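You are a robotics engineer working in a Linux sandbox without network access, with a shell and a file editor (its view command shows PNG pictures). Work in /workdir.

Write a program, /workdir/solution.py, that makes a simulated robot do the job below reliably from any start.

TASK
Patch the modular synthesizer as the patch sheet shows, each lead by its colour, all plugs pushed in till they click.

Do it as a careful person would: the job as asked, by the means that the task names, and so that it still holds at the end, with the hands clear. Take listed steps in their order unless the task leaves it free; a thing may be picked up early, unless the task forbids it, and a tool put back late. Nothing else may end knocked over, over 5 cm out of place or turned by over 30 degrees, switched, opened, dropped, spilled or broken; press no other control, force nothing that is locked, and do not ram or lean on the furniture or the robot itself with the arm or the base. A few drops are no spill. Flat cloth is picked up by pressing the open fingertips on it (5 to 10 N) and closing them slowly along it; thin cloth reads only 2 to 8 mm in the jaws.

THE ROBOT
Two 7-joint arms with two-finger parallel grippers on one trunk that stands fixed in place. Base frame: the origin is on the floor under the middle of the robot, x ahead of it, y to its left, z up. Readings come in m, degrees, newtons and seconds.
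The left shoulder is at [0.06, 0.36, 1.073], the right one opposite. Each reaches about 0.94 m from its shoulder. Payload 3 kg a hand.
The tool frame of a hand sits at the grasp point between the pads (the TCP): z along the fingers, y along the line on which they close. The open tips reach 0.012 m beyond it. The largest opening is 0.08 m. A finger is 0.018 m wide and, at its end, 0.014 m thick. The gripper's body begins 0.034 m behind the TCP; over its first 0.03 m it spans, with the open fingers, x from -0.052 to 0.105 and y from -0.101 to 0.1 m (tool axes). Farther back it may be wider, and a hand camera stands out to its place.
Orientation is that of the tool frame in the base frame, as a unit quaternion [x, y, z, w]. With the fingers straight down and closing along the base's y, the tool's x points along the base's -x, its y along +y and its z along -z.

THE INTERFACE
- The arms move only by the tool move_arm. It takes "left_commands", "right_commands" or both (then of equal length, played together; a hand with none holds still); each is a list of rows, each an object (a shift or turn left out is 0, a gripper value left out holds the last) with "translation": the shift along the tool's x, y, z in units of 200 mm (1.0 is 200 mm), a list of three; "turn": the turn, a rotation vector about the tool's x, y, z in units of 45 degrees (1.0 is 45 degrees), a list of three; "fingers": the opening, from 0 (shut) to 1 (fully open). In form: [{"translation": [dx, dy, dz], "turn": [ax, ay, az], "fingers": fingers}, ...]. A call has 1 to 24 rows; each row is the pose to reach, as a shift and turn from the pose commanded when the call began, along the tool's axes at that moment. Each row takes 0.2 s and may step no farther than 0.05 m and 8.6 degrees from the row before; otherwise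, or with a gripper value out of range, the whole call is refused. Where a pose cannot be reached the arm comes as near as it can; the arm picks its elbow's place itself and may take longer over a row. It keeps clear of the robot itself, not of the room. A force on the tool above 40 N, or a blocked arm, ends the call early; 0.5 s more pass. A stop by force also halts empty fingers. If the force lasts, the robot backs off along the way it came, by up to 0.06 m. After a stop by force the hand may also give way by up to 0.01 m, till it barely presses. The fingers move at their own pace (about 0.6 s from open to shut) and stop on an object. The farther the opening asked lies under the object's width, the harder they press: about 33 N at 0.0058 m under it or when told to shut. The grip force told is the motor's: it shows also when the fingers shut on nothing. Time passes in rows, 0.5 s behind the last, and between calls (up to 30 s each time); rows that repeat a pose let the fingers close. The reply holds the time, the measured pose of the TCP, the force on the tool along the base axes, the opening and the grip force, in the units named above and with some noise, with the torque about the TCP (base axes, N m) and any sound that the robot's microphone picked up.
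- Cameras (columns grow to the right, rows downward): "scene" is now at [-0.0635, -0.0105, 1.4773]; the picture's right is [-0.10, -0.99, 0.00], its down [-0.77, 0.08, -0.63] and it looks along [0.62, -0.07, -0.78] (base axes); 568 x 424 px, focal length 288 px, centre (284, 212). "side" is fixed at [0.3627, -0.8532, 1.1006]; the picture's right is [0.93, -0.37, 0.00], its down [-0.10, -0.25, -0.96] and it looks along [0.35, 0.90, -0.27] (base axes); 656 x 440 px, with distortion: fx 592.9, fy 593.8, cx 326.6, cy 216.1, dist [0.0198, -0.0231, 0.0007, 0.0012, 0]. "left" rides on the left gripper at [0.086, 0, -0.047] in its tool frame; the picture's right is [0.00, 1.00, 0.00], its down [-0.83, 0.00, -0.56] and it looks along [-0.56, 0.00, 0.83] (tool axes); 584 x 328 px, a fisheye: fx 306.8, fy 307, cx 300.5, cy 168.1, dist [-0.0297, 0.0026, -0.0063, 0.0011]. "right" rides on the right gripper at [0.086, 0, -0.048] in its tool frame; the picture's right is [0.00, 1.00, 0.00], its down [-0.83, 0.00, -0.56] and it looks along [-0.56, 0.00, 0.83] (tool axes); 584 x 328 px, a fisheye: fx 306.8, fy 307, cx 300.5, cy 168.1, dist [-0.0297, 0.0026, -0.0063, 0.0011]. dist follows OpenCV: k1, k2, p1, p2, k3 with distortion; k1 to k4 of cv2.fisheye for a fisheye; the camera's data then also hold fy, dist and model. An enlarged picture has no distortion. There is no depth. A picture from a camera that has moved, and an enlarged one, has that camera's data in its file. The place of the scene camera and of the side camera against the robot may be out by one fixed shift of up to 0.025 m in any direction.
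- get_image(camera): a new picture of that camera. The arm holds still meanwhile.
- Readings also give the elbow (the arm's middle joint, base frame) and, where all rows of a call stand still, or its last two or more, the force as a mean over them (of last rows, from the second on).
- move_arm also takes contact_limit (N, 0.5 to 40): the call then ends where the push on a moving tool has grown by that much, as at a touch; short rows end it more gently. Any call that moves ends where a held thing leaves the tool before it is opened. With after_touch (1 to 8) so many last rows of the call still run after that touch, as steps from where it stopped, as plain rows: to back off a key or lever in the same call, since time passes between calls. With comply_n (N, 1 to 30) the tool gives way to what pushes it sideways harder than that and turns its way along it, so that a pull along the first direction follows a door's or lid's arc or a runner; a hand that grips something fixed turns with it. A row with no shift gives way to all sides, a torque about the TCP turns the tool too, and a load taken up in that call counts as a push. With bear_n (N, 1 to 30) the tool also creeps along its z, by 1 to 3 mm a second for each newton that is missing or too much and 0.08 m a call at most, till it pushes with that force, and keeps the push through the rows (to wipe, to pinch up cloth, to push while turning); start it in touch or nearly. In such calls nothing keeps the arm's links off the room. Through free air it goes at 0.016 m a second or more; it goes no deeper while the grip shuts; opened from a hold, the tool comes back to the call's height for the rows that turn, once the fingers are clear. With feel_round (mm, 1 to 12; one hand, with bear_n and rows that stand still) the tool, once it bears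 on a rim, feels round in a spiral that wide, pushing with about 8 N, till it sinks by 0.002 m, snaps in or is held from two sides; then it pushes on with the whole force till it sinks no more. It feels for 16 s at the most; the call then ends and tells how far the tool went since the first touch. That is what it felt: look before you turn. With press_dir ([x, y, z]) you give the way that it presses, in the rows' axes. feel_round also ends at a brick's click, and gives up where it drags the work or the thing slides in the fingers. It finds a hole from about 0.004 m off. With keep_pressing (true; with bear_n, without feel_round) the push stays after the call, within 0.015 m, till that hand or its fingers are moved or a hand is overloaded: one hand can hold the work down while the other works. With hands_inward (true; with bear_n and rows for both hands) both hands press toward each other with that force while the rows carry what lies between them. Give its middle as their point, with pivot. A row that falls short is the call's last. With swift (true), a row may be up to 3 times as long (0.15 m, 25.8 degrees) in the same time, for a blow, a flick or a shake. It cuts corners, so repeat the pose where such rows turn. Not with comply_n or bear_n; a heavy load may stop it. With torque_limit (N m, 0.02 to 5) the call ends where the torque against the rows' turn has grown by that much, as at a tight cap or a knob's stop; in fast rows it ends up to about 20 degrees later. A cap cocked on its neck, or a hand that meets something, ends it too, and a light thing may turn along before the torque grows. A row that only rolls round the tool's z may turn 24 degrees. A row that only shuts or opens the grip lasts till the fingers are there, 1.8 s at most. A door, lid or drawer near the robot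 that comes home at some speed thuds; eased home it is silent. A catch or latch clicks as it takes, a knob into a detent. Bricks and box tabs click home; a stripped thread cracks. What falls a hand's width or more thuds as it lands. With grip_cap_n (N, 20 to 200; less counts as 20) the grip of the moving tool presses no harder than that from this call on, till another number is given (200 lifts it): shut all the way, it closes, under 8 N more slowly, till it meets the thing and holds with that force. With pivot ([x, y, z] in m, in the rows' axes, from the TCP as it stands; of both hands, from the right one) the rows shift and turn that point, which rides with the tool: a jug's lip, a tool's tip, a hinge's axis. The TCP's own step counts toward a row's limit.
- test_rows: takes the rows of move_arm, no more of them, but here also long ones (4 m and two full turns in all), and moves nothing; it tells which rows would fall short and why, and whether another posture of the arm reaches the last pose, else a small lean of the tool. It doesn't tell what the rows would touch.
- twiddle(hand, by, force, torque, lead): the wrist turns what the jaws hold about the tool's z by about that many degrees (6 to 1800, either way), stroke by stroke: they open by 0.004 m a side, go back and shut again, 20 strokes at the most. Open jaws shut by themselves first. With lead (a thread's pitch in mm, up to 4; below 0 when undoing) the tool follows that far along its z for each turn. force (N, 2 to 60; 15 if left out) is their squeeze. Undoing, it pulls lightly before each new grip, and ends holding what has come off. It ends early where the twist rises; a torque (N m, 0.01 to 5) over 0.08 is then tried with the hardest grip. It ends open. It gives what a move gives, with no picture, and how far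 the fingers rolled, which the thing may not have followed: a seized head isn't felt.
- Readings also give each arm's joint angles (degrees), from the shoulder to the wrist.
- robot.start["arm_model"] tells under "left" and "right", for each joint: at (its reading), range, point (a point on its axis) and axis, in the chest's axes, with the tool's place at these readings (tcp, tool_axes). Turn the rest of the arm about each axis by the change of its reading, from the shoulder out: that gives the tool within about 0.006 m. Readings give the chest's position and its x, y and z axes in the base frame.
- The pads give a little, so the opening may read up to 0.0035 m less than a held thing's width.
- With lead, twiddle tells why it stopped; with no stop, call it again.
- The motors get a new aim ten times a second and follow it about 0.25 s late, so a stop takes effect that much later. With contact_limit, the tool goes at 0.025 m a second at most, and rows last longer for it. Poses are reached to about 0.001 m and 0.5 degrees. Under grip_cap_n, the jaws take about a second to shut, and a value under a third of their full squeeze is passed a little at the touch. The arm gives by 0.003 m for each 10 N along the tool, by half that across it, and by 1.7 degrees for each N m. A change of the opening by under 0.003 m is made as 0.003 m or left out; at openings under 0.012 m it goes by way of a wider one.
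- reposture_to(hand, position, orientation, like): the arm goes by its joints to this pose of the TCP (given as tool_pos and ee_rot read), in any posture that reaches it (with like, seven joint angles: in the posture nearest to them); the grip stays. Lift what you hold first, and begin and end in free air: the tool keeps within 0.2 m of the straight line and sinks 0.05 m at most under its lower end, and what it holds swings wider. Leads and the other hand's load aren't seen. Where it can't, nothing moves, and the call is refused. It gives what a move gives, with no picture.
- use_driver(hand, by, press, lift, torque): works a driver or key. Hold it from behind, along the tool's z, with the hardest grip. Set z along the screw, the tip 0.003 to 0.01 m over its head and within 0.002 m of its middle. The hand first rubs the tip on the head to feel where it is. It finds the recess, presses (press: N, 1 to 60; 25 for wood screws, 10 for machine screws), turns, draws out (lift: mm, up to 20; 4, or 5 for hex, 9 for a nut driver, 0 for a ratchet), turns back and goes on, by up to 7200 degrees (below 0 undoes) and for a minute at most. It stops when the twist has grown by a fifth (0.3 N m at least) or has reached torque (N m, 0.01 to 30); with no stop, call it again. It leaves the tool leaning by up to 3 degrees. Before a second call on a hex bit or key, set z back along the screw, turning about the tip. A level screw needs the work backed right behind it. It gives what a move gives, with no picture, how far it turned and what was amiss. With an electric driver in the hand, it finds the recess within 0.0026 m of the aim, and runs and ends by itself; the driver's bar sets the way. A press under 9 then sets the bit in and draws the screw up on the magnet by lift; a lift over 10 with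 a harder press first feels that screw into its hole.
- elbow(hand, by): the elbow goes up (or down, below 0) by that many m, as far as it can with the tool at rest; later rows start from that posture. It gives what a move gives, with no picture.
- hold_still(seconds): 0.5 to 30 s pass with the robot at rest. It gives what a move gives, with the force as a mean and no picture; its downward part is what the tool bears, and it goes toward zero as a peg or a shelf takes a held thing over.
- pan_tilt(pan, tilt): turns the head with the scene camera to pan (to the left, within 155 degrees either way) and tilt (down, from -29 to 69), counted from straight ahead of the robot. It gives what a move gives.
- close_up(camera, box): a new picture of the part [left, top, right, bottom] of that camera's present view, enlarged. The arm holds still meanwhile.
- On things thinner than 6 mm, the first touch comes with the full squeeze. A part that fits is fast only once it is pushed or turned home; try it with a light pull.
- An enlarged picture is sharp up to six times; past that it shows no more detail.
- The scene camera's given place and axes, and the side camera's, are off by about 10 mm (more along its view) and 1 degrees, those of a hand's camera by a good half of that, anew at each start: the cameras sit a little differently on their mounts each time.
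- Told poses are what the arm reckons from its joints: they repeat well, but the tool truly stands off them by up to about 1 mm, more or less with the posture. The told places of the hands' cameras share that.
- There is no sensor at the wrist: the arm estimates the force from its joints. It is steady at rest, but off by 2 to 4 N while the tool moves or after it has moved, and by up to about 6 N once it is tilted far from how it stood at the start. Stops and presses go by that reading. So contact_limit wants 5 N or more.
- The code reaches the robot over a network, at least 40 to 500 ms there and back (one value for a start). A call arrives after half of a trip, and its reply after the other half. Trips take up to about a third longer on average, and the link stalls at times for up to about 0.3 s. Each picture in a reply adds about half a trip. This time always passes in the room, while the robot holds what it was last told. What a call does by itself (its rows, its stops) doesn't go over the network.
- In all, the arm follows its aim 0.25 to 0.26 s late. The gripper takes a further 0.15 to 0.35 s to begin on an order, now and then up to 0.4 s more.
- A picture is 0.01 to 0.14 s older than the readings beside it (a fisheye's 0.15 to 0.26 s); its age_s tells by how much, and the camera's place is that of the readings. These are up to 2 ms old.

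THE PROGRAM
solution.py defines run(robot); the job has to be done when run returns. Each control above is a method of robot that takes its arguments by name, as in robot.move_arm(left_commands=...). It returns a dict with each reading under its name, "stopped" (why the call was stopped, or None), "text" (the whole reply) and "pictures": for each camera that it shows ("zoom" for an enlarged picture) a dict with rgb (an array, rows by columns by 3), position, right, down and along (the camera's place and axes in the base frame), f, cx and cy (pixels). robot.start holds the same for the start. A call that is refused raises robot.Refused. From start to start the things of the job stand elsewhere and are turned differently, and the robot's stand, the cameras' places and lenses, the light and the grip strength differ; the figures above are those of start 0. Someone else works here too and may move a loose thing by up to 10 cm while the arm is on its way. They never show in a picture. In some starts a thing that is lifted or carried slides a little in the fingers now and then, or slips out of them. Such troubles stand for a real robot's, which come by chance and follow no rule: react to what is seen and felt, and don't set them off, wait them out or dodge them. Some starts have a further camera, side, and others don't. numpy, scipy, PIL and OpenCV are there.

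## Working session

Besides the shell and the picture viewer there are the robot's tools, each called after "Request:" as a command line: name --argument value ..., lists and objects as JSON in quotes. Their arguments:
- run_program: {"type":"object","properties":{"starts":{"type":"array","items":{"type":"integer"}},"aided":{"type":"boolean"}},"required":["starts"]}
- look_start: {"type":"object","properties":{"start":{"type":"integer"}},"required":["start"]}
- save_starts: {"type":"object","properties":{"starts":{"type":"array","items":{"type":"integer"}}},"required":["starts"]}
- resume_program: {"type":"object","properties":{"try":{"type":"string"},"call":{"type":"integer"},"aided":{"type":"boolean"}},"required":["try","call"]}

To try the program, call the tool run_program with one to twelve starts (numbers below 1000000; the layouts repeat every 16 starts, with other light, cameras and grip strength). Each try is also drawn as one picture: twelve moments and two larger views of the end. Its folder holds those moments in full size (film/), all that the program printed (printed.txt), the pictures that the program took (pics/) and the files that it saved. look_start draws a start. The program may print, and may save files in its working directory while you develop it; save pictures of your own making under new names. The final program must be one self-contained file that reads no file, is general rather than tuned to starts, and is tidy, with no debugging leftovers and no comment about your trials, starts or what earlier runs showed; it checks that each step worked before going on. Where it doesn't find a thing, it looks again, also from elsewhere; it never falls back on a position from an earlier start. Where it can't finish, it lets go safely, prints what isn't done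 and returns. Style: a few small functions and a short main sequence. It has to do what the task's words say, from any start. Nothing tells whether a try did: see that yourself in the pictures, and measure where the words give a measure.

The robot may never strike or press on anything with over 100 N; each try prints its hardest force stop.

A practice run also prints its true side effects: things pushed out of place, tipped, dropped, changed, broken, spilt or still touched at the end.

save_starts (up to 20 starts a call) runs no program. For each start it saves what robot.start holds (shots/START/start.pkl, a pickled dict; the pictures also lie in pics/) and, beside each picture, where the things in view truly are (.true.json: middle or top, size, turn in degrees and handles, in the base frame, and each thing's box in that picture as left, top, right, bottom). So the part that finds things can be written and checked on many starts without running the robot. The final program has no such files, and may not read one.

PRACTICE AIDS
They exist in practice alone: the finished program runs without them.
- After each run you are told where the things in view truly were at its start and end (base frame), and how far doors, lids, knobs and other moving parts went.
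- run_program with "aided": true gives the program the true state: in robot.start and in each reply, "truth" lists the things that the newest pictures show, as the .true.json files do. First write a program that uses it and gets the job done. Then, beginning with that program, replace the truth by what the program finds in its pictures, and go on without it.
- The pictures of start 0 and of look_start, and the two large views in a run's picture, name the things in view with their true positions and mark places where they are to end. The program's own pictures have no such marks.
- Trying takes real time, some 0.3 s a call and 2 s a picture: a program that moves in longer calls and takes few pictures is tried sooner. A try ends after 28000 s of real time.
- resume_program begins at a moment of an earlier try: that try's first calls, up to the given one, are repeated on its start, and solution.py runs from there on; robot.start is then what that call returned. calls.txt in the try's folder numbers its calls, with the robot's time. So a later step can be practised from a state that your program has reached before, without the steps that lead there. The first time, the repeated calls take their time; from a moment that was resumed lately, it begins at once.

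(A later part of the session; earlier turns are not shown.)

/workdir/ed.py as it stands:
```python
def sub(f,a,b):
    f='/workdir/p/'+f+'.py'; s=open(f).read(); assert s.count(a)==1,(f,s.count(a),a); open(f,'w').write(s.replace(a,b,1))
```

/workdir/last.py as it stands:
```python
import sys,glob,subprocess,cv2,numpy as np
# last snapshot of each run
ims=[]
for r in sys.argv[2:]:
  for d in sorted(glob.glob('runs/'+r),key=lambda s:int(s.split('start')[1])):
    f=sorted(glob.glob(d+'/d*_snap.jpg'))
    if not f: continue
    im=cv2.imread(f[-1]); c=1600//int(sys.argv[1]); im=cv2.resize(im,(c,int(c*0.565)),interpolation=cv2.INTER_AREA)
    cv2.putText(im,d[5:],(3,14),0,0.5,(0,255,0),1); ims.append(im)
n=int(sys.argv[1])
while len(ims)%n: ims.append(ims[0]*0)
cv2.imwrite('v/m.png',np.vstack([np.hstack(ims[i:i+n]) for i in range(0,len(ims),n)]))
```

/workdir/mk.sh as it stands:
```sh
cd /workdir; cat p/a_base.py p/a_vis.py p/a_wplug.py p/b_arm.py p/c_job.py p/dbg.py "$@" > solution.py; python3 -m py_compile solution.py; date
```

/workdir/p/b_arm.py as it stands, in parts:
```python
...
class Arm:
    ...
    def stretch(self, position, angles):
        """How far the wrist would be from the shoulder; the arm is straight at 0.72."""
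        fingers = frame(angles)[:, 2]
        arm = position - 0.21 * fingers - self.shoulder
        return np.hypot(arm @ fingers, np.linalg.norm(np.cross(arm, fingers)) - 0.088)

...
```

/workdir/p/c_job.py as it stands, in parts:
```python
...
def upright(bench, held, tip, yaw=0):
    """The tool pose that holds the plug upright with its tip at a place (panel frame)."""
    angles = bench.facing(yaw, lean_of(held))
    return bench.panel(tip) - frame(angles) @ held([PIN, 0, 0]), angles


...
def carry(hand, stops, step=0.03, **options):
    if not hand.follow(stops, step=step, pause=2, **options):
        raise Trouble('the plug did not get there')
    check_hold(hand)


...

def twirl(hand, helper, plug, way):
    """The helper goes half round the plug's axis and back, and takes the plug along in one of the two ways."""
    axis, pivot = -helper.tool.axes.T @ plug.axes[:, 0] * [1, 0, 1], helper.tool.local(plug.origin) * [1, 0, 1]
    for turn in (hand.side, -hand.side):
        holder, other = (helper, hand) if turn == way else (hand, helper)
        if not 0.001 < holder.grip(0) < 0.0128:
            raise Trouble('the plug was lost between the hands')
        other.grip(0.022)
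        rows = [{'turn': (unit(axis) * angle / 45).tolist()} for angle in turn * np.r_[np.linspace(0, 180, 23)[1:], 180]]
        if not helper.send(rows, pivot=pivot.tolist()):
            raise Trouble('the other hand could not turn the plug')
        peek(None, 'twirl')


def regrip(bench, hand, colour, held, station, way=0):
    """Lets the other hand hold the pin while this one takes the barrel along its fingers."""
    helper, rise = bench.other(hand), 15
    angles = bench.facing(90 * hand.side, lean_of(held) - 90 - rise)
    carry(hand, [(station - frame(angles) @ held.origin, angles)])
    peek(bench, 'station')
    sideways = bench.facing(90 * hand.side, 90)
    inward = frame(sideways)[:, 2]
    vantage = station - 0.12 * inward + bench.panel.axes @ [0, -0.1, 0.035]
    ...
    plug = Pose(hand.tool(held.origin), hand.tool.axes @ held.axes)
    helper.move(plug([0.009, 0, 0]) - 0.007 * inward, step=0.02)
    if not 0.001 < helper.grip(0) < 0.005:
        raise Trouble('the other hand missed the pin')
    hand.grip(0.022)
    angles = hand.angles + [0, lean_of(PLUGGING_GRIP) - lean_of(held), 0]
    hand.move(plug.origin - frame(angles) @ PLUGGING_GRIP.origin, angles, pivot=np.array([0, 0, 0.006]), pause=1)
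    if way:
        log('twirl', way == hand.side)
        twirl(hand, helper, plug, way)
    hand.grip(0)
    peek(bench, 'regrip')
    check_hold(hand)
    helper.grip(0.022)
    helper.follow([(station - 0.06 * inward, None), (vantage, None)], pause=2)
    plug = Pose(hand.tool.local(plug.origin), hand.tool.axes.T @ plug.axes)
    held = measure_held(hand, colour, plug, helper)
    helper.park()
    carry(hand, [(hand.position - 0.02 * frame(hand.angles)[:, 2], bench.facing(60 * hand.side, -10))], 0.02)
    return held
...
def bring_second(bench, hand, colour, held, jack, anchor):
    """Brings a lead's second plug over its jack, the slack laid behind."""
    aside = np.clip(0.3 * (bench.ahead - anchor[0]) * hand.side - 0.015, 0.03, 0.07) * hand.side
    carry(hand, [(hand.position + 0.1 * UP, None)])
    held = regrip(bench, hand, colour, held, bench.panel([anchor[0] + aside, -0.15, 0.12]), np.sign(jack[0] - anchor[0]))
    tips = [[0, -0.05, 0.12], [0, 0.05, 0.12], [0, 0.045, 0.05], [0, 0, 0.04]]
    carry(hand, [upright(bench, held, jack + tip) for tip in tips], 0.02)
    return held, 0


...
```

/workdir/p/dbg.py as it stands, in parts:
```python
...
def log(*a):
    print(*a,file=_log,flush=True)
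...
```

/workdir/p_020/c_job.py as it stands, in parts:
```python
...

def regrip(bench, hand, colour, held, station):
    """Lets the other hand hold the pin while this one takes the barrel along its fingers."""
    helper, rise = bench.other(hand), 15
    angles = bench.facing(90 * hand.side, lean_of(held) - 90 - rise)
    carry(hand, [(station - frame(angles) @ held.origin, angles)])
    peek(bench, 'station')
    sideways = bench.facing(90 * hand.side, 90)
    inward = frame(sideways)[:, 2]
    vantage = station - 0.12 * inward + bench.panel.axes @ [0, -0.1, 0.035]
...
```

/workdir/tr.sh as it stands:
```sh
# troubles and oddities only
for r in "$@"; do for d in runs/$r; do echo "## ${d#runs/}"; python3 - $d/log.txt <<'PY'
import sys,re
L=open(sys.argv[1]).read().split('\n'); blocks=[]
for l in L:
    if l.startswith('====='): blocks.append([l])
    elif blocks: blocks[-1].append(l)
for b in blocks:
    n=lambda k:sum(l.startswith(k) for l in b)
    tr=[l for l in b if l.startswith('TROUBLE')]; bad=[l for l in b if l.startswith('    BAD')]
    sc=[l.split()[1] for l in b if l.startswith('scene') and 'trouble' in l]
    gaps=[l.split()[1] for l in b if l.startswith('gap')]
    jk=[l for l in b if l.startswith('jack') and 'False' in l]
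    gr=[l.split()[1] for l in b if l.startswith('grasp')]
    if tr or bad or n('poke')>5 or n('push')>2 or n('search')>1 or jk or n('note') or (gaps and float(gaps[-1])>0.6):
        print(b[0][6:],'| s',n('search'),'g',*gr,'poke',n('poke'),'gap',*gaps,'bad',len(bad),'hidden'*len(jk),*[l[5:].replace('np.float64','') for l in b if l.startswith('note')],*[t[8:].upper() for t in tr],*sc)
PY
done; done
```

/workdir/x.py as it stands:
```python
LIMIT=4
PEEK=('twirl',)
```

View /workdir/runs/021_start19/film.png

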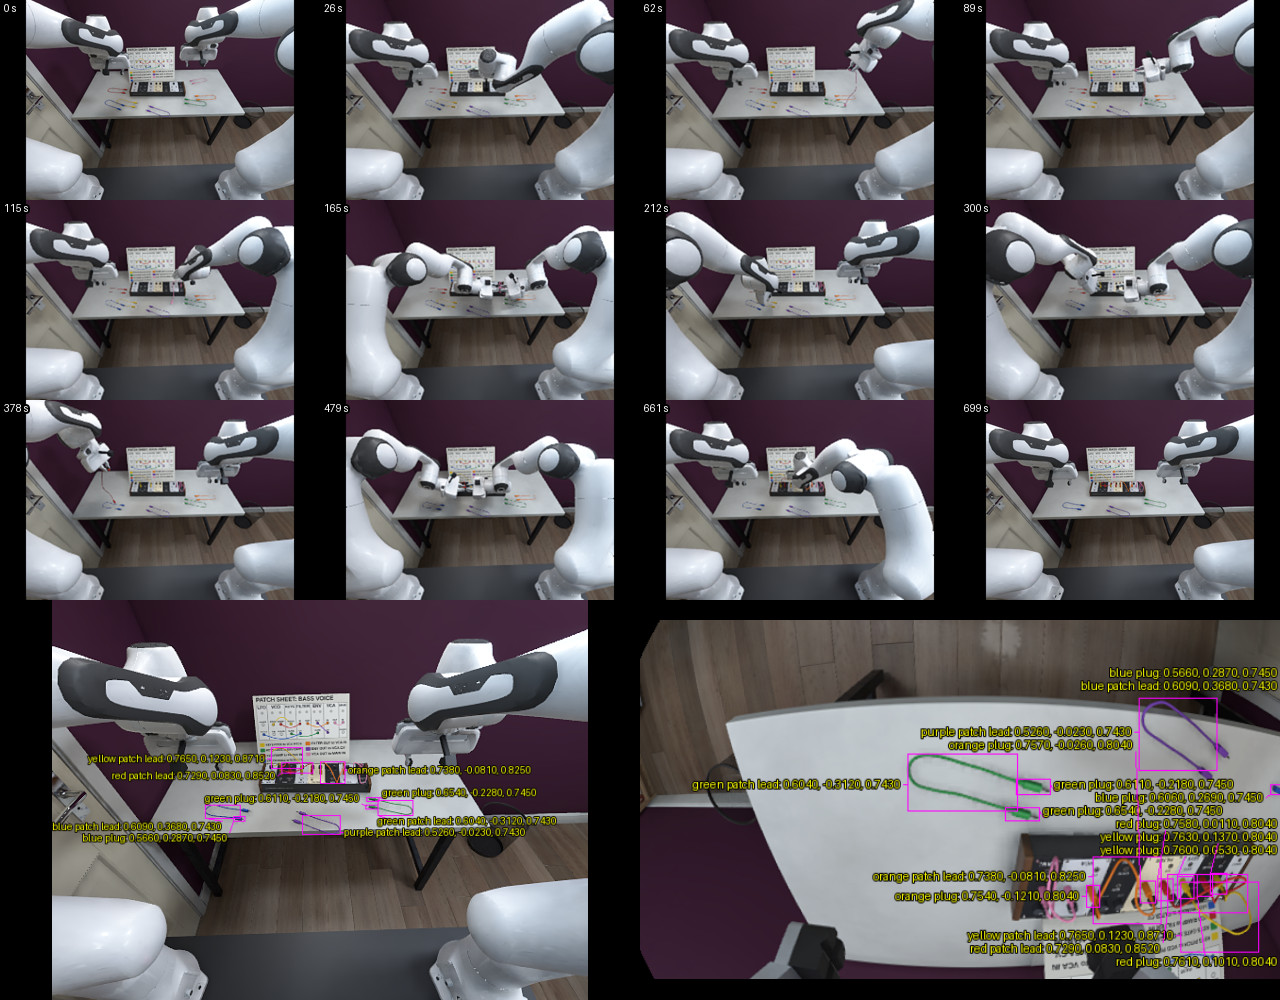

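View /workdir/v/m.png

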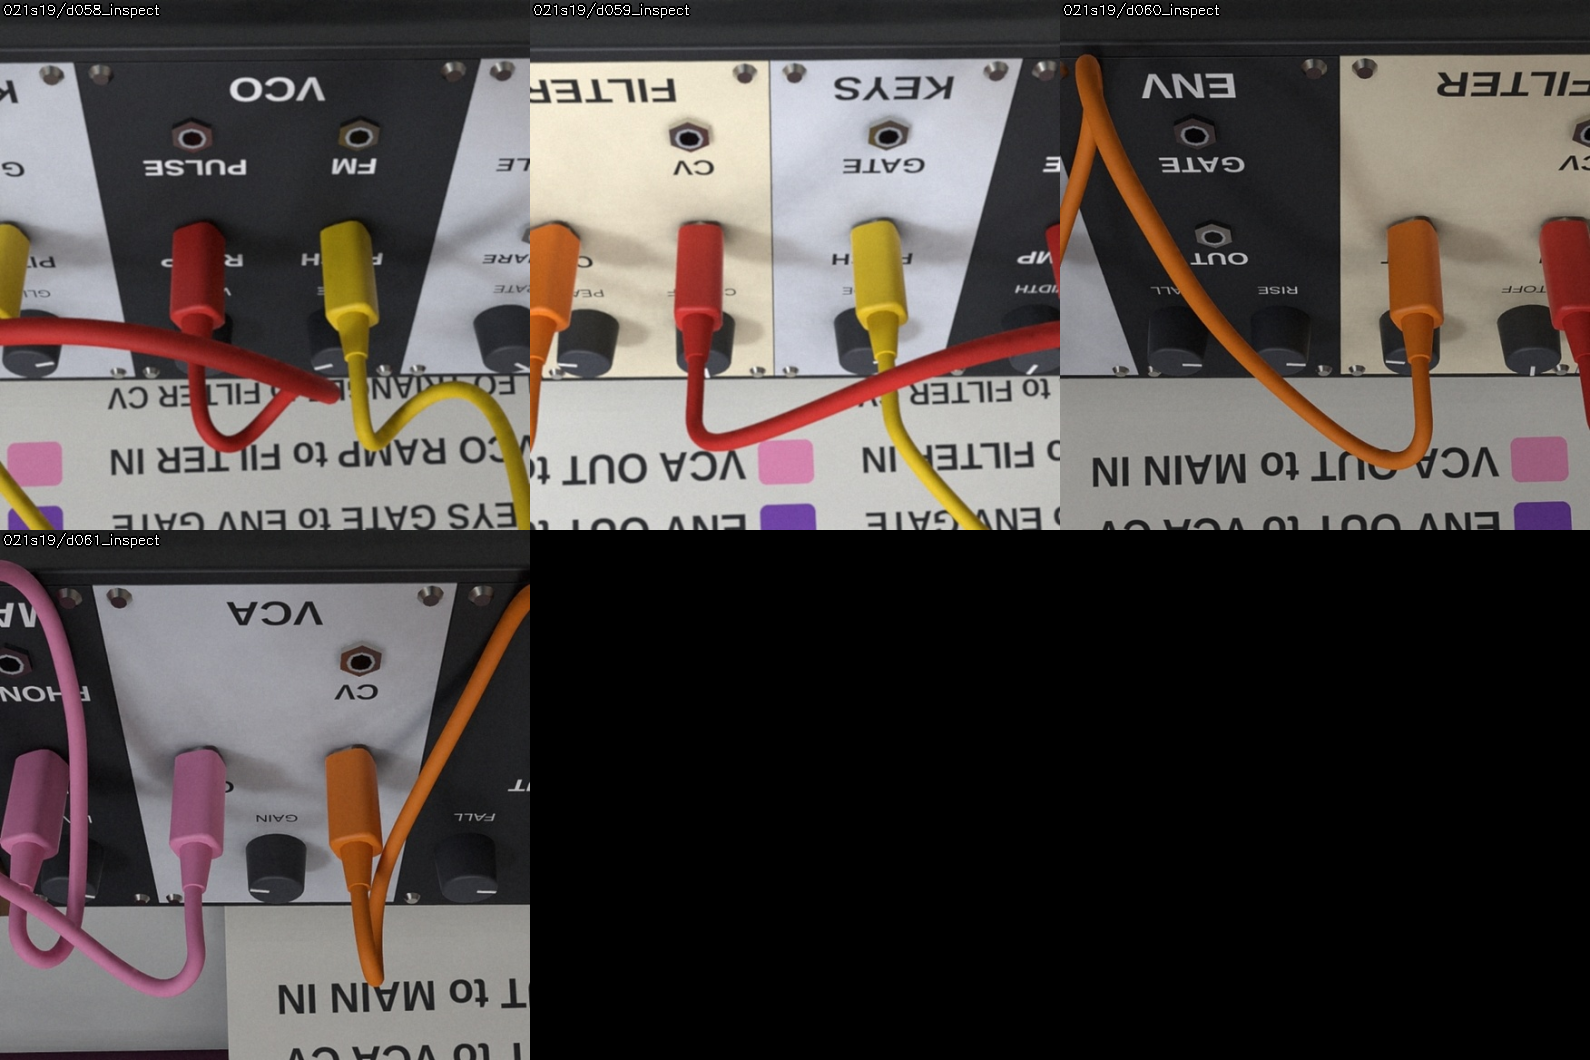

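```bash
cd /workdir && grep -H '^spot' runs/021_*/log.txt | cut -c6-; cat > e.py <<'EOF'
from ed import sub
sub('c_job', '''np.sign(jack[0] - anchor[0]))''', '''np.sign(anchor[0] - jack[0]))''')
EOF
python3 e.py && printf "LIMIT=4\n" > x.py && sh mk.sh x.py
```

```text
021_start16/log.txt:spot -0.07500000000000001
021_start16/log.txt:spot -0.06
021_start16/log.txt:spot -0.06
021_start16/log.txt:spot -0.044999999999999984
021_start18/log.txt:spot -0.06
021_start18/log.txt:spot -0.06
021_start18/log.txt:spot 0.075
021_start18/log.txt:spot 0.06
021_start19/log.txt:spot -0.06
021_start19/log.txt:spot -0.06
021_start19/log.txt:spot -0.06
021_start19/log.txt:spot -0.06
021_start22/log.txt:spot -0.08999999999999997
021_start22/log.txt:spot 0.06
021_start22/log.txt:spot 0.06000000000000001
021_start22/log.txt:spot 0.10499999999999998
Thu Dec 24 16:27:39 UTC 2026
```

Request:
run_program --starts '[16,18,19,22]'

```text
start 16: the program ran to its end; ended at 920 s after 479 calls; force stops 0; side effects: none; picture: runs/022_start16/film.png
truly, at the start (base frame, m): yellow patch lead middle [0.679, 0.228, 0.743]; yellow plug middle [0.656, 0.135, 0.745], turned -68.0 degrees; yellow plug middle [0.617, 0.155, 0.745], turned -167.0 degrees; green patch lead middle [0.573, -0.277, 0.743]; green plug middle [0.593, -0.183, 0.745], turned 15.0 degrees; green plug middle [0.633, -0.202, 0.745], turned 5.0 degrees; red patch lead middle [0.886, 0.368, 0.743]; red plug middle [0.891, 0.272, 0.745], turned -150.0 degrees; red plug middle [0.847, 0.28, 0.745], turned -150.0 degrees; blue patch lead middle [0.638, 0.398, 0.743]; blue plug middle [0.67, 0.308, 0.745], turned -134.0 degrees; blue plug middle [0.626, 0.303, 0.745], turned -34.0 degrees; orange patch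 lead middle [0.663, -0.365, 0.743]; orange plug middle [0.606, -0.288, 0.745], turned 62.0 degrees; orange plug middle [0.645, -0.27, 0.745], turned 64.0 degrees; purple patch lead middle [0.635, -0.101, 0.743]
truly, at the end (base frame, m): yellow patch lead middle [0.775, 0.092, 0.815]; yellow plug middle [0.793, 0.053, 0.803], turned 16.0 degrees; yellow plug middle [0.786, 0.137, 0.804], turned 30.0 degrees; green patch lead middle [0.573, -0.277, 0.743]; green plug middle [0.593, -0.183, 0.745], turned -1.0 degrees; green plug middle [0.633, -0.202, 0.745], turned 113.0 degrees; red patch lead middle [0.782, 0.084, 0.825]; red plug middle [0.796, 0.01, 0.804], turned 19.0 degrees; red plug middle [0.789, 0.101, 0.804], turned 31.0 degrees; blue patch lead middle [0.635, 0.398, 0.743]; blue plug middle [0.67, 0.308, 0.745], turned -34.0 degrees; blue plug middle [0.626, 0.303, 0.745], turned -35.0 degrees; orange patch lead middle [0.83, -0.047, 0.82]; orange plug middle [0.799, -0.026, 0.803], turned 2.0 degrees; orange plug middle [0.808, -0.121, 0.804], turned 32.0 degrees; purple patch lead middle [0.638, -0.104, 0.743]
Not done: blue to LFO TRIANGLE, blue to FILTER CV, green to KEYS GATE, green to ENV GATE, purple to ENV OUT, purple to VCA CV

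start 18: the program ran to its end; ended at 889 s after 544 calls; force stops 0; side effects: none; picture: runs/022_start18/film.png
truly, at the start (base frame, m): yellow patch lead middle [0.634, 0.444, 0.743]; yellow plug middle [0.674, 0.356, 0.745], turned -95.0 degrees; yellow plug middle [0.631, 0.348, 0.745], turned -129.0 degrees; green patch lead middle [0.749, -0.243, 0.743]; green plug middle [0.739, -0.148, 0.745], turned 33.0 degrees; green plug middle [0.783, -0.154, 0.745], turned 133.0 degrees; red patch lead middle [0.757, 0.528, 0.743]; red plug middle [0.799, 0.442, 0.745], turned -128.0 degrees; red plug middle [0.756, 0.433, 0.745], turned -128.0 degrees; blue patch lead middle [0.667, 0.532, 0.743]; blue plug middle [0.691, 0.439, 0.745], turned -139.0 degrees; blue plug middle [0.646, 0.439, 0.746], turned 90.0 degrees; orange patch lead middle [0.678, -0.239, 0.743]; orange plug middle [0.632, -0.155, 0.745], turned 155.0 degrees; orange plug middle [0.674, -0.144, 0.745], turned 55.0 degrees; purple patch lead middle [0.629, 0.176, 0.743]
truly, at the end (base frame, m): yellow patch lead middle [0.773, 0.241, 0.819]; yellow plug middle [0.789, 0.275, 0.804], turned 27.0 degrees; yellow plug middle [0.786, 0.191, 0.804], turned 151.0 degrees; green patch lead middle [0.743, -0.243, 0.743]; green plug middle [0.739, -0.148, 0.745], turned 19.0 degrees; green plug middle [0.783, -0.154, 0.745], turned 135.0 degrees; red patch lead middle [0.771, 0.182, 0.821]; red plug middle [0.784, 0.149, 0.804], turned -62.0 degrees; red plug middle [0.788, 0.239, 0.804], turned -30.0 degrees; blue patch lead middle [0.592, 0.409, 0.743]; blue plug middle [0.693, 0.431, 0.745], turned 61.0 degrees; blue plug middle [0.665, 0.336, 0.745], turned -89.0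 degrees; orange patch lead middle [0.781, 0.038, 0.822]; orange plug middle [0.783, 0.113, 0.804], turned -161.0 degrees; orange plug middle [0.778, 0.017, 0.804], turned -32.0 degrees; purple patch lead middle [0.63, 0.176, 0.743]
Not done: blue to LFO TRIANGLE, blue to FILTER CV, green to KEYS GATE, green to ENV GATE, purple to ENV OUT, purple to VCA CV

start 19: the program ran to its end; ended at 723 s after 442 calls; force stops 0; side effects: none; picture: runs/022_start19/film.png
truly, at the start (base frame, m): yellow patch lead middle [0.638, 0.265, 0.743]; yellow plug middle [0.63, 0.172, 0.745], turned -49.0 degrees; yellow plug middle [0.587, 0.182, 0.745], turned -156.0 degrees; green patch lead middle [0.613, -0.315, 0.743]; green plug middle [0.611, -0.218, 0.745], turned 28.0 degrees; green plug middle [0.654, -0.228, 0.745], turned 128.0 degrees; red patch lead middle [0.787, 0.37, 0.743]; red plug middle [0.791, 0.275, 0.745], turned -151.0 degrees; red plug middle [0.748, 0.283, 0.745], turned -151.0 degrees; blue patch lead middle [0.629, 0.36, 0.743]; blue plug middle [0.606, 0.267, 0.745], turned -68.0 degrees; blue plug middle [0.567, 0.288, 0.745], turned -68.0 degrees; orange patch lead middle [0.673, -0.414, 0.743]; orange plug middle [0.647, -0.322, 0.745], turned 142.0 degrees; orange plug middle [0.691, -0.32, 0.745], turned 43.0 degrees; purple patch lead middle [0.526, -0.023, 0.743]
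truly, at the end (base frame, m): yellow patch lead middle [0.746, 0.097, 0.816]; yellow plug middle [0.76, 0.053, 0.804], turned 23.0 degrees; yellow plug middle [0.763, 0.137, 0.804], turned 22.0 degrees; green patch lead middle [0.606, -0.313, 0.743]; green plug middle [0.611, -0.218, 0.745], turned 16.0 degrees; green plug middle [0.654, -0.228, 0.745], turned 26.0 degrees; red patch lead middle [0.754, 0.086, 0.826]; red plug middle [0.758, 0.01, 0.804], turned 2.0 degrees; red plug middle [0.761, 0.102, 0.804], turned 23.0 degrees; blue patch lead middle [0.613, 0.367, 0.743]; blue plug middle [0.606, 0.269, 0.745], turned -52.0 degrees; blue plug middle [0.566, 0.287, 0.745], turned -51.0 degrees; orange patch lead middle [0.784, -0.05, 0.821]; orange plug middle [0.757, -0.026, 0.803], turned -1.0 degrees; orange plug middle [0.754, -0.121, 0.804], turned 24.0 degrees; purple patch lead middle [0.528, -0.024, 0.743]
Not done: blue to LFO TRIANGLE, blue to FILTER CV, green to KEYS GATE, green to ENV GATE, purple to ENV OUT, purple to VCA CV

start 22: the program ran to its end; ended at 799 s after 478 calls; force stops 0; side effects: none; picture: runs/022_start22/film.png
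truly, at the start (base frame, m): yellow patch lead middle [0.686, 0.357, 0.743]; yellow plug middle [0.734, 0.274, 0.745], turned -23.0 degrees; yellow plug middle [0.692, 0.261, 0.745], turned -123.0 degrees; green patch lead middle [0.738, -0.486, 0.756]; green plug middle [0.686, -0.406, 0.746], turned 27.0 degrees; green plug middle [0.735, -0.394, 0.747], turned 5.0 degrees; red patch lead middle [0.901, 0.316, 0.743]; red plug middle [0.885, 0.222, 0.745], turned -163.0 degrees; red plug middle [0.844, 0.239, 0.745], turned -163.0 degrees; blue patch lead middle [0.597, 0.282, 0.743]; blue plug middle [0.651, 0.202, 0.745], turned -119.0 degrees; blue plug middle [0.609, 0.187, 0.745], turned -19.0 degrees; orange patch lead middle [0.621, -0.338, 0.743]; orange plug middle [0.591, -0.247, 0.745], turned 50.0 degrees; orange plug middle [0.635, -0.243, 0.745], turned 45.0 degrees; purple patch lead middle [0.59, -0.177, 0.743]
truly, at the end (base frame, m): yellow patch lead middle [0.815, 0.007, 0.822]; yellow plug middle [0.778, -0.011, 0.804], turned -174.0 degrees; yellow plug middle [0.783, 0.073, 0.804], turned -27.0 degrees; green patch lead middle [0.715, -0.491, 0.744]; green plug middle [0.679, -0.41, 0.747], turned -60.0 degrees; green plug middle [0.701, -0.399, 0.745], turned -16.0 degrees; red patch lead middle [0.825, -0.022, 0.846]; red plug middle [0.776, -0.054, 0.803], turned 164.0 degrees; red plug middle [0.781, 0.037, 0.804], turned -23.0 degrees; blue patch lead middle [0.597, 0.282, 0.743]; blue plug middle [0.651, 0.202, 0.745], turned -119.0 degrees; blue plug middle [0.609, 0.187, 0.745], turned -19.0 degrees; orange patch lead middle [0.765, -0.153, 0.819]; orange plug middle [0.768, -0.186, 0.804], turned -12.0 degrees; orange plug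 middle [0.774, -0.09, 0.804], turned 6.0 degrees; purple patch lead middle [0.592, -0.177, 0.743]
Not done: blue to LFO TRIANGLE, blue to FILTER CV, green to KEYS GATE, green to ENV GATE, purple to ENV OUT, purple to VCA CV
```

```bash
cd /workdir && sh tr.sh '022_*'; grep -H '^spot' runs/022_*/log.txt | cut -c6-30 | tr '\n' ' '; python3 last.py 2 '022_*'
```

```text
## 022_start16
orange VCA IN 0 655.3 | s 1 g 3.7 5.6 poke 2 gap 3.5 2.9 -1.3 bad 0 
## 022_start18
pink MAIN IN 0 39.3 | s 1 g 9.8 10.2 poke 2 gap 6.4 3.4 -0.7 bad 0 
orange VCA IN 0 578.0 | s 1 g 5.5 6.7 poke 9 gap 3.1 2.7 2.4 2.6 3.0 3.0 2.0 3.9 4.1 0.3 bad 0 hiddenhiddenhidden sweep (0, 1) -37.5 sweep ((-1.0), 0) 30.0 sweep (0, -1) -30.0
## 022_start19
## 022_start22
orange VCA IN 0 560.4 | s 1 g 2.6 4.8 poke 4 gap 4.0 3.1 3.3 -0.1 bad 0  sweep (0, 1) -37.5
022_start16/log.txt:spot  022_start16/log.txt:spot  022_start16/log.txt:spot  022_start16/log.txt:spot  022_start18/log.txt:spot  022_start18/log.txt:spot  022_start18/log.txt:spot  022_start18/log.txt:spot  022_start19/log.txt:spot  022_start19/log.txt:spot  022_start19/log.txt:spot  022_start19/log.txt:spot  022_start22/log.txt:spot  022_start22/log.txt:spot  022_start22/log.txt:spot  022_start22/log.txt:spot  
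```

View /workdir/v/m.png

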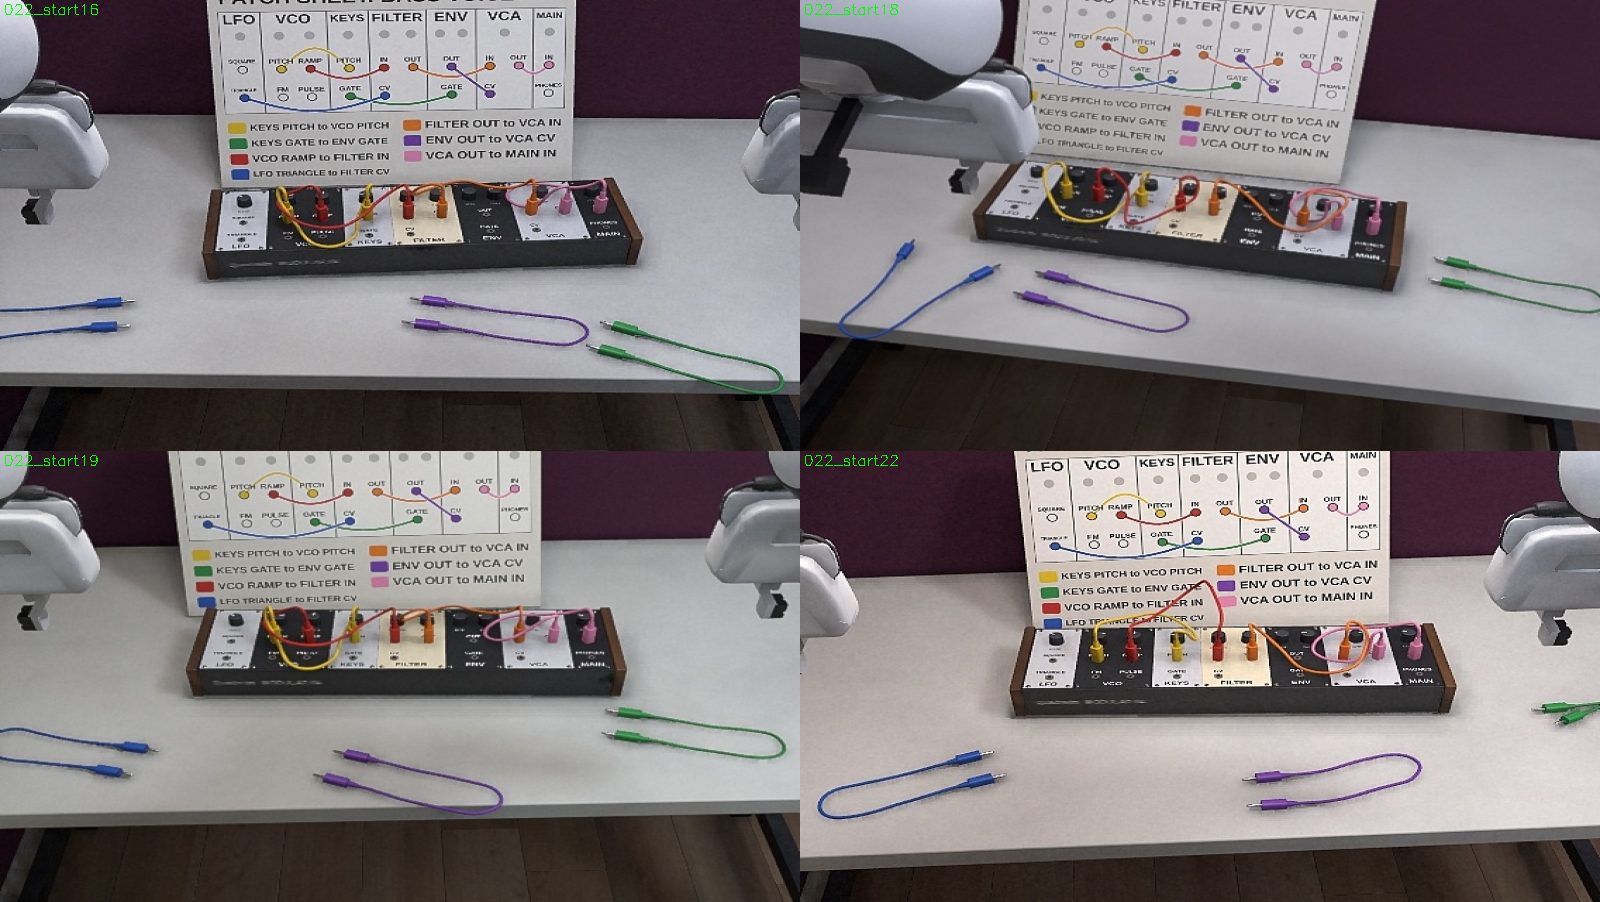

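```bash
cd /workdir && cat > sd.py <<'EOF'
import sys,glob,re
J={'LFO TRIANGLE':0,'VCO PITCH':48,'VCO RAMP':84,'KEYS PITCH':132,'KEYS GATE':132,'FILTER IN':175,'FILTER CV':175,'FILTER OUT':211,'ENV OUT':259,'ENV GATE':259,'VCA IN':307,'VCA CV':307,'VCA OUT':343,'MAIN IN':381}
for d in sorted(glob.glob('runs/'+sys.argv[1]),key=lambda s:int(s.split('start')[1])):
    out=[];ev=[];cur=None
    for l in open(d+'/log.txt'):
        m=re.match(r'===== (\w+) ([A-Z ]+) \d',l)
        if m: cur=(m[1],m[2].strip())
        if l.startswith('spot'):
            way=1 if cur[0] in('yellow','red','blue') else -1
            out.append(cur[0][:3]+(':T' if float(l.split()[1])*way>0 else ':a'))
        if l.startswith('note sweep'): ev.append(cur[1])
    print(d[5:],' '.join(out),'|',', '.join(ev))
EOF
python3 sd.py '019_*'; python3 sd.py '020_*'; python3 last.py 2 '020_start2*' '020_start30'
```

```text
019_start18 pin:T yel:a red:T ora:a pur:a gre:a blu:T yel:T yel:T | FILTER CV
019_start20 pin:T yel:T red:a ora:T pur:T gre:T blu:a | 
019_start22 pin:T yel:T red:T ora:a pur:T gre:T blu:a | KEYS PITCH
019_start23 pin:T yel:a red:T ora:T pur:T gre:T blu:T | 
019_start24 pin:T yel:a red:T ora:a pur:T pur:T gre:T gre:T blu:T | 
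019_start26 pin:T yel:T red:a ora:T pur:T gre:a blu:T | 
019_start27 pin:a yel:T red:a ora:a pur:T gre:T blu:T | 
019_start29 pin:T yel:a red:a ora:a pur:T gre:T blu:T | VCO RAMP, VCO RAMP
019_start30 pin:T yel:a red:a ora:a | 
019_start31 pin:T yel:T red:a ora:T pur:T gre:T blu:T | KEYS GATE
020_start16 pin:T yel:a red:a ora:T pur:T gre:T blu:T | 
020_start17 pin:T yel:a red:a ora:T pur:T gre:T blu:T red:T red:a blu:a blu:a blu:a blu:a | FILTER IN, FILTER IN, FILTER IN
020_start18 pin:T yel:a red:T ora:a pur:a gre:a blu:T | VCO RAMP, FILTER CV, FILTER CV
020_start19 pin:T yel:a red:a ora:T pur:T gre:T blu:T | 
020_start20 pin:T yel:T red:a ora:T pur:T gre:T blu:T | 
020_start21 pin:T yel:T red:a ora:a pur:T gre:T blu:T | ENV OUT, ENV OUT, ENV OUT, ENV OUT, ENV OUT, KEYS GATE
020_start22 pin:T yel:T red:T ora:a pur:T gre:T blu:T | FILTER IN, FILTER CV
020_start24 pin:T pin:T yel:a red:T ora:a pur:T gre:a blu:T | ENV OUT, ENV OUT
020_start25 pin:T yel:T red:T ora:a pur:T gre:T blu:T | ENV OUT, ENV OUT, ENV OUT
020_start28 pin:a yel:T red:a ora:a pur:T gre:T blu:T | 
020_start29 pin:T yel:a red:a ora:a pur:T gre:T blu:T | ENV OUT, ENV OUT, ENV OUT, ENV OUT
020_start30 pin:T yel:a red:a ora:a pur:T gre:T blu:T | 
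```

View /workdir/v/m.png

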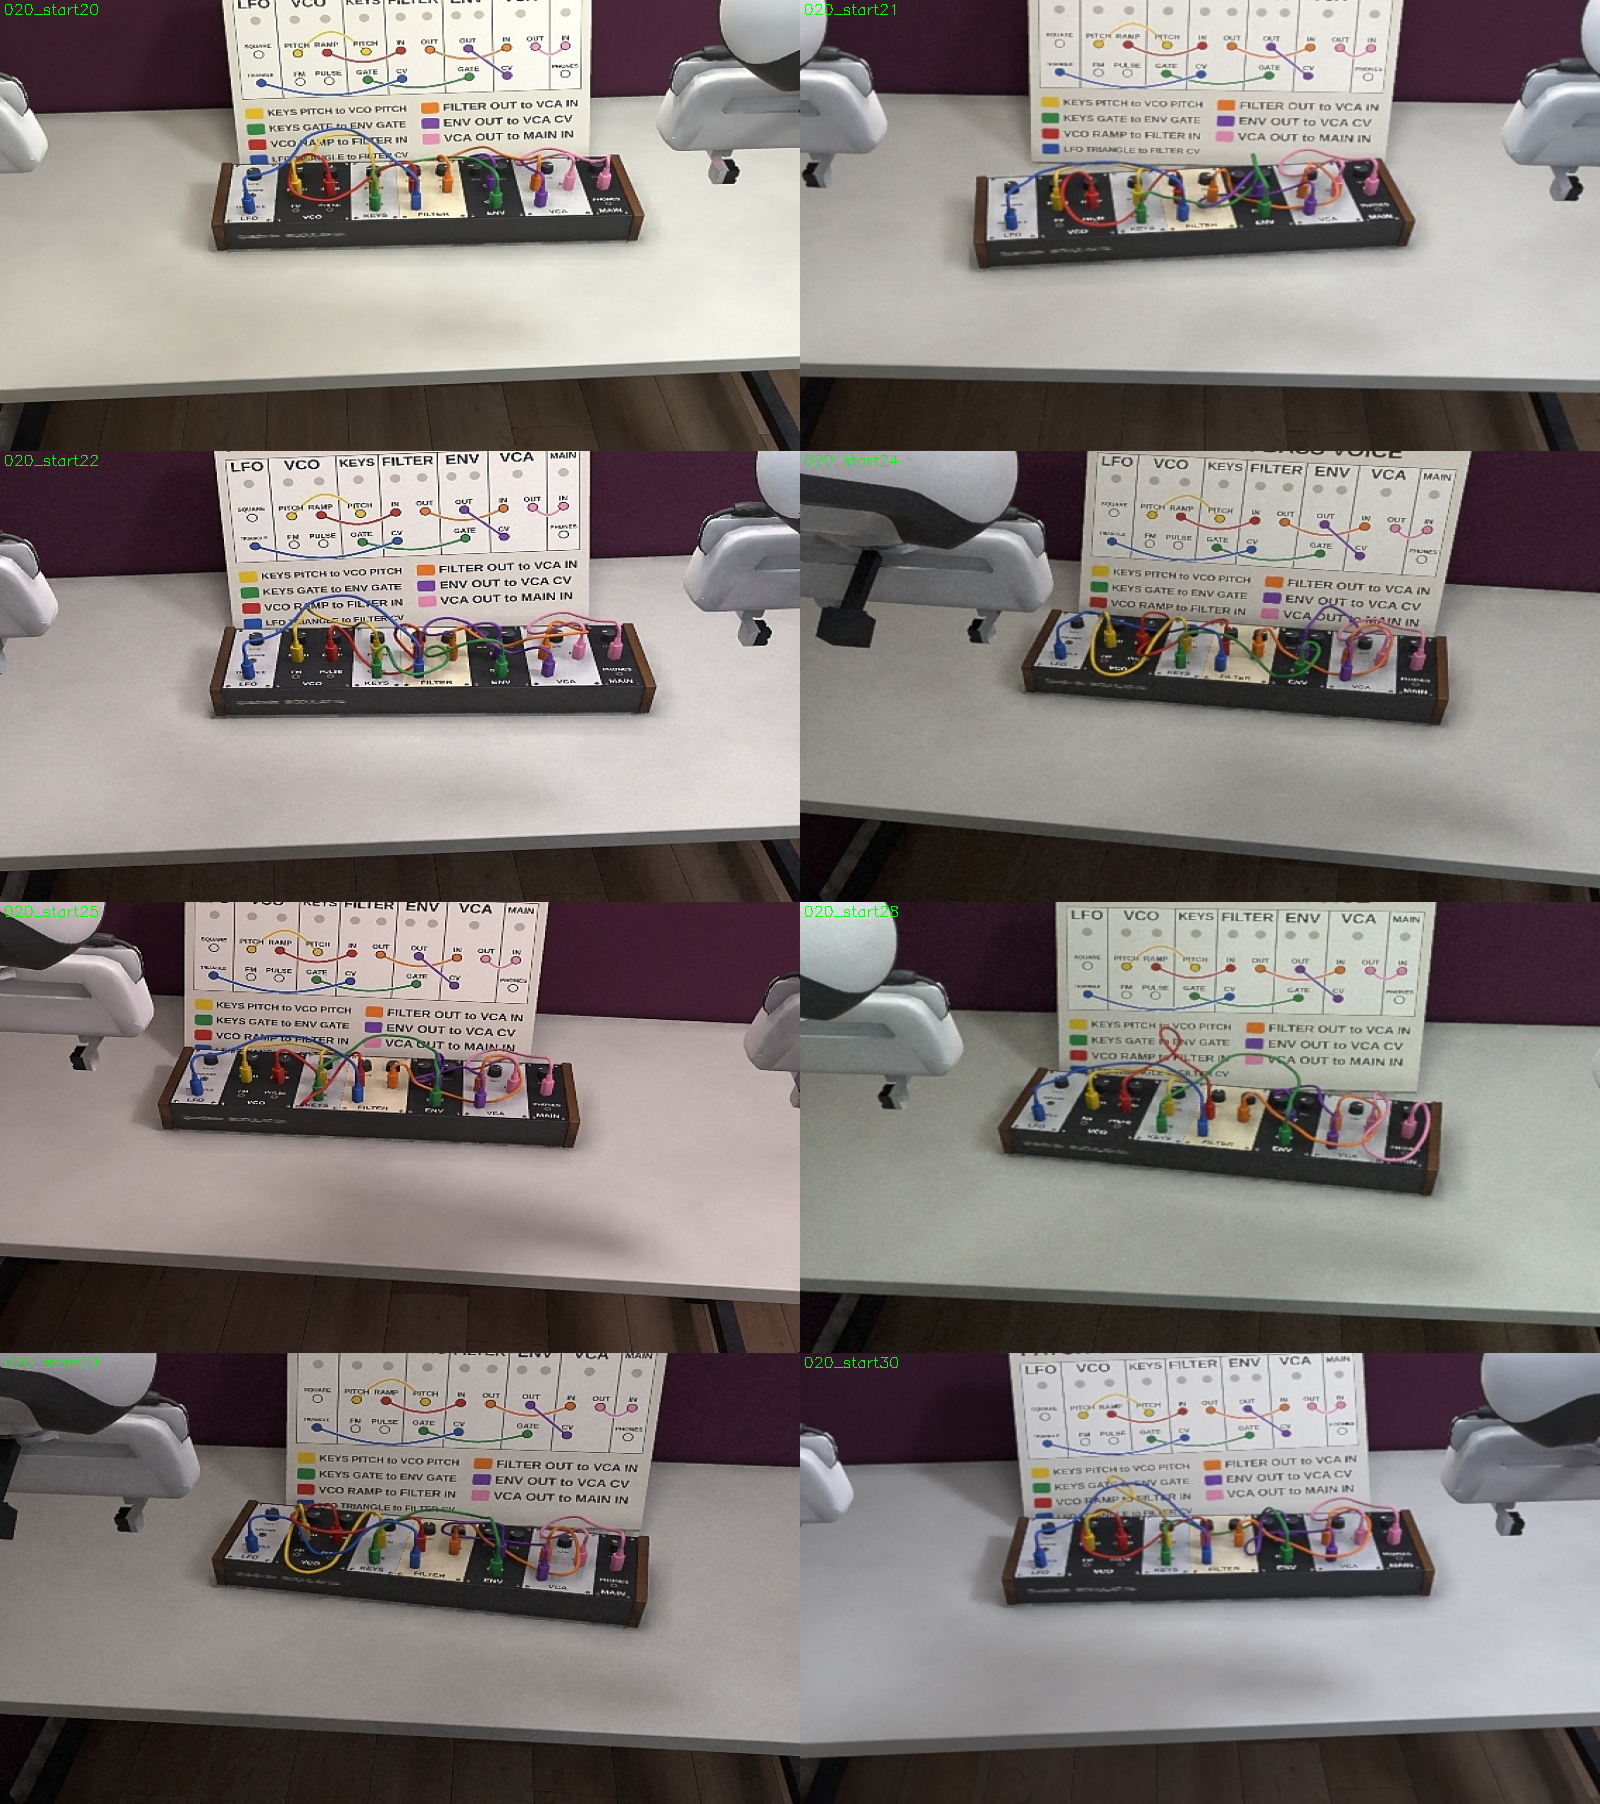

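```bash
cd /workdir && cp -r p p_twirl && cat > e.py <<'EOF'
from ed import sub
import re
s=open('p/c_job.py').read()
a=s.index('def twirl('); b=s.index('def regrip(')
open('p/c_job.py','w').write(s[:a]+s[b:])
sub('c_job', ', station, way=0):', ', station):')
sub('c_job', '''    if way:
        log('twirl', way == hand.side)
        twirl(hand, helper, plug, way)
''', '')
sub('c_job', ''', np.sign(anchor[0] - jack[0]))''', ''')''')
sub('c_job', '''    tips = [[0, -0.05, 0.12], [0, 0.05, 0.12], [0, 0.045, 0.05], [0, 0, 0.04]]
    carry(hand, [upright(bench, held, jack + tip) for tip in tips], 0.02)
''', '''    over = next((x for x in np.linspace(anchor[0], jack[0], 6)
                 if hand.stretch(*upright(bench, held, [x, 0.05, 0.14])) < 0.69), jack[0])
    log('over', over - anchor[0])
    tips = [[over, -0.06, 0.13], [over, 0.05, 0.14], [jack[0], 0.05, 0.12], jack + [0, 0.045, 0.05], jack + [0, 0, 0.04]]
    carry(hand, [upright(bench, held, tip) for tip in tips], 0.02)
''')
EOF
python3 e.py && printf "LIMIT=4\n" > x.py && sh mk.sh x.py
```

```text
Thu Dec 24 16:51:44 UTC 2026
```

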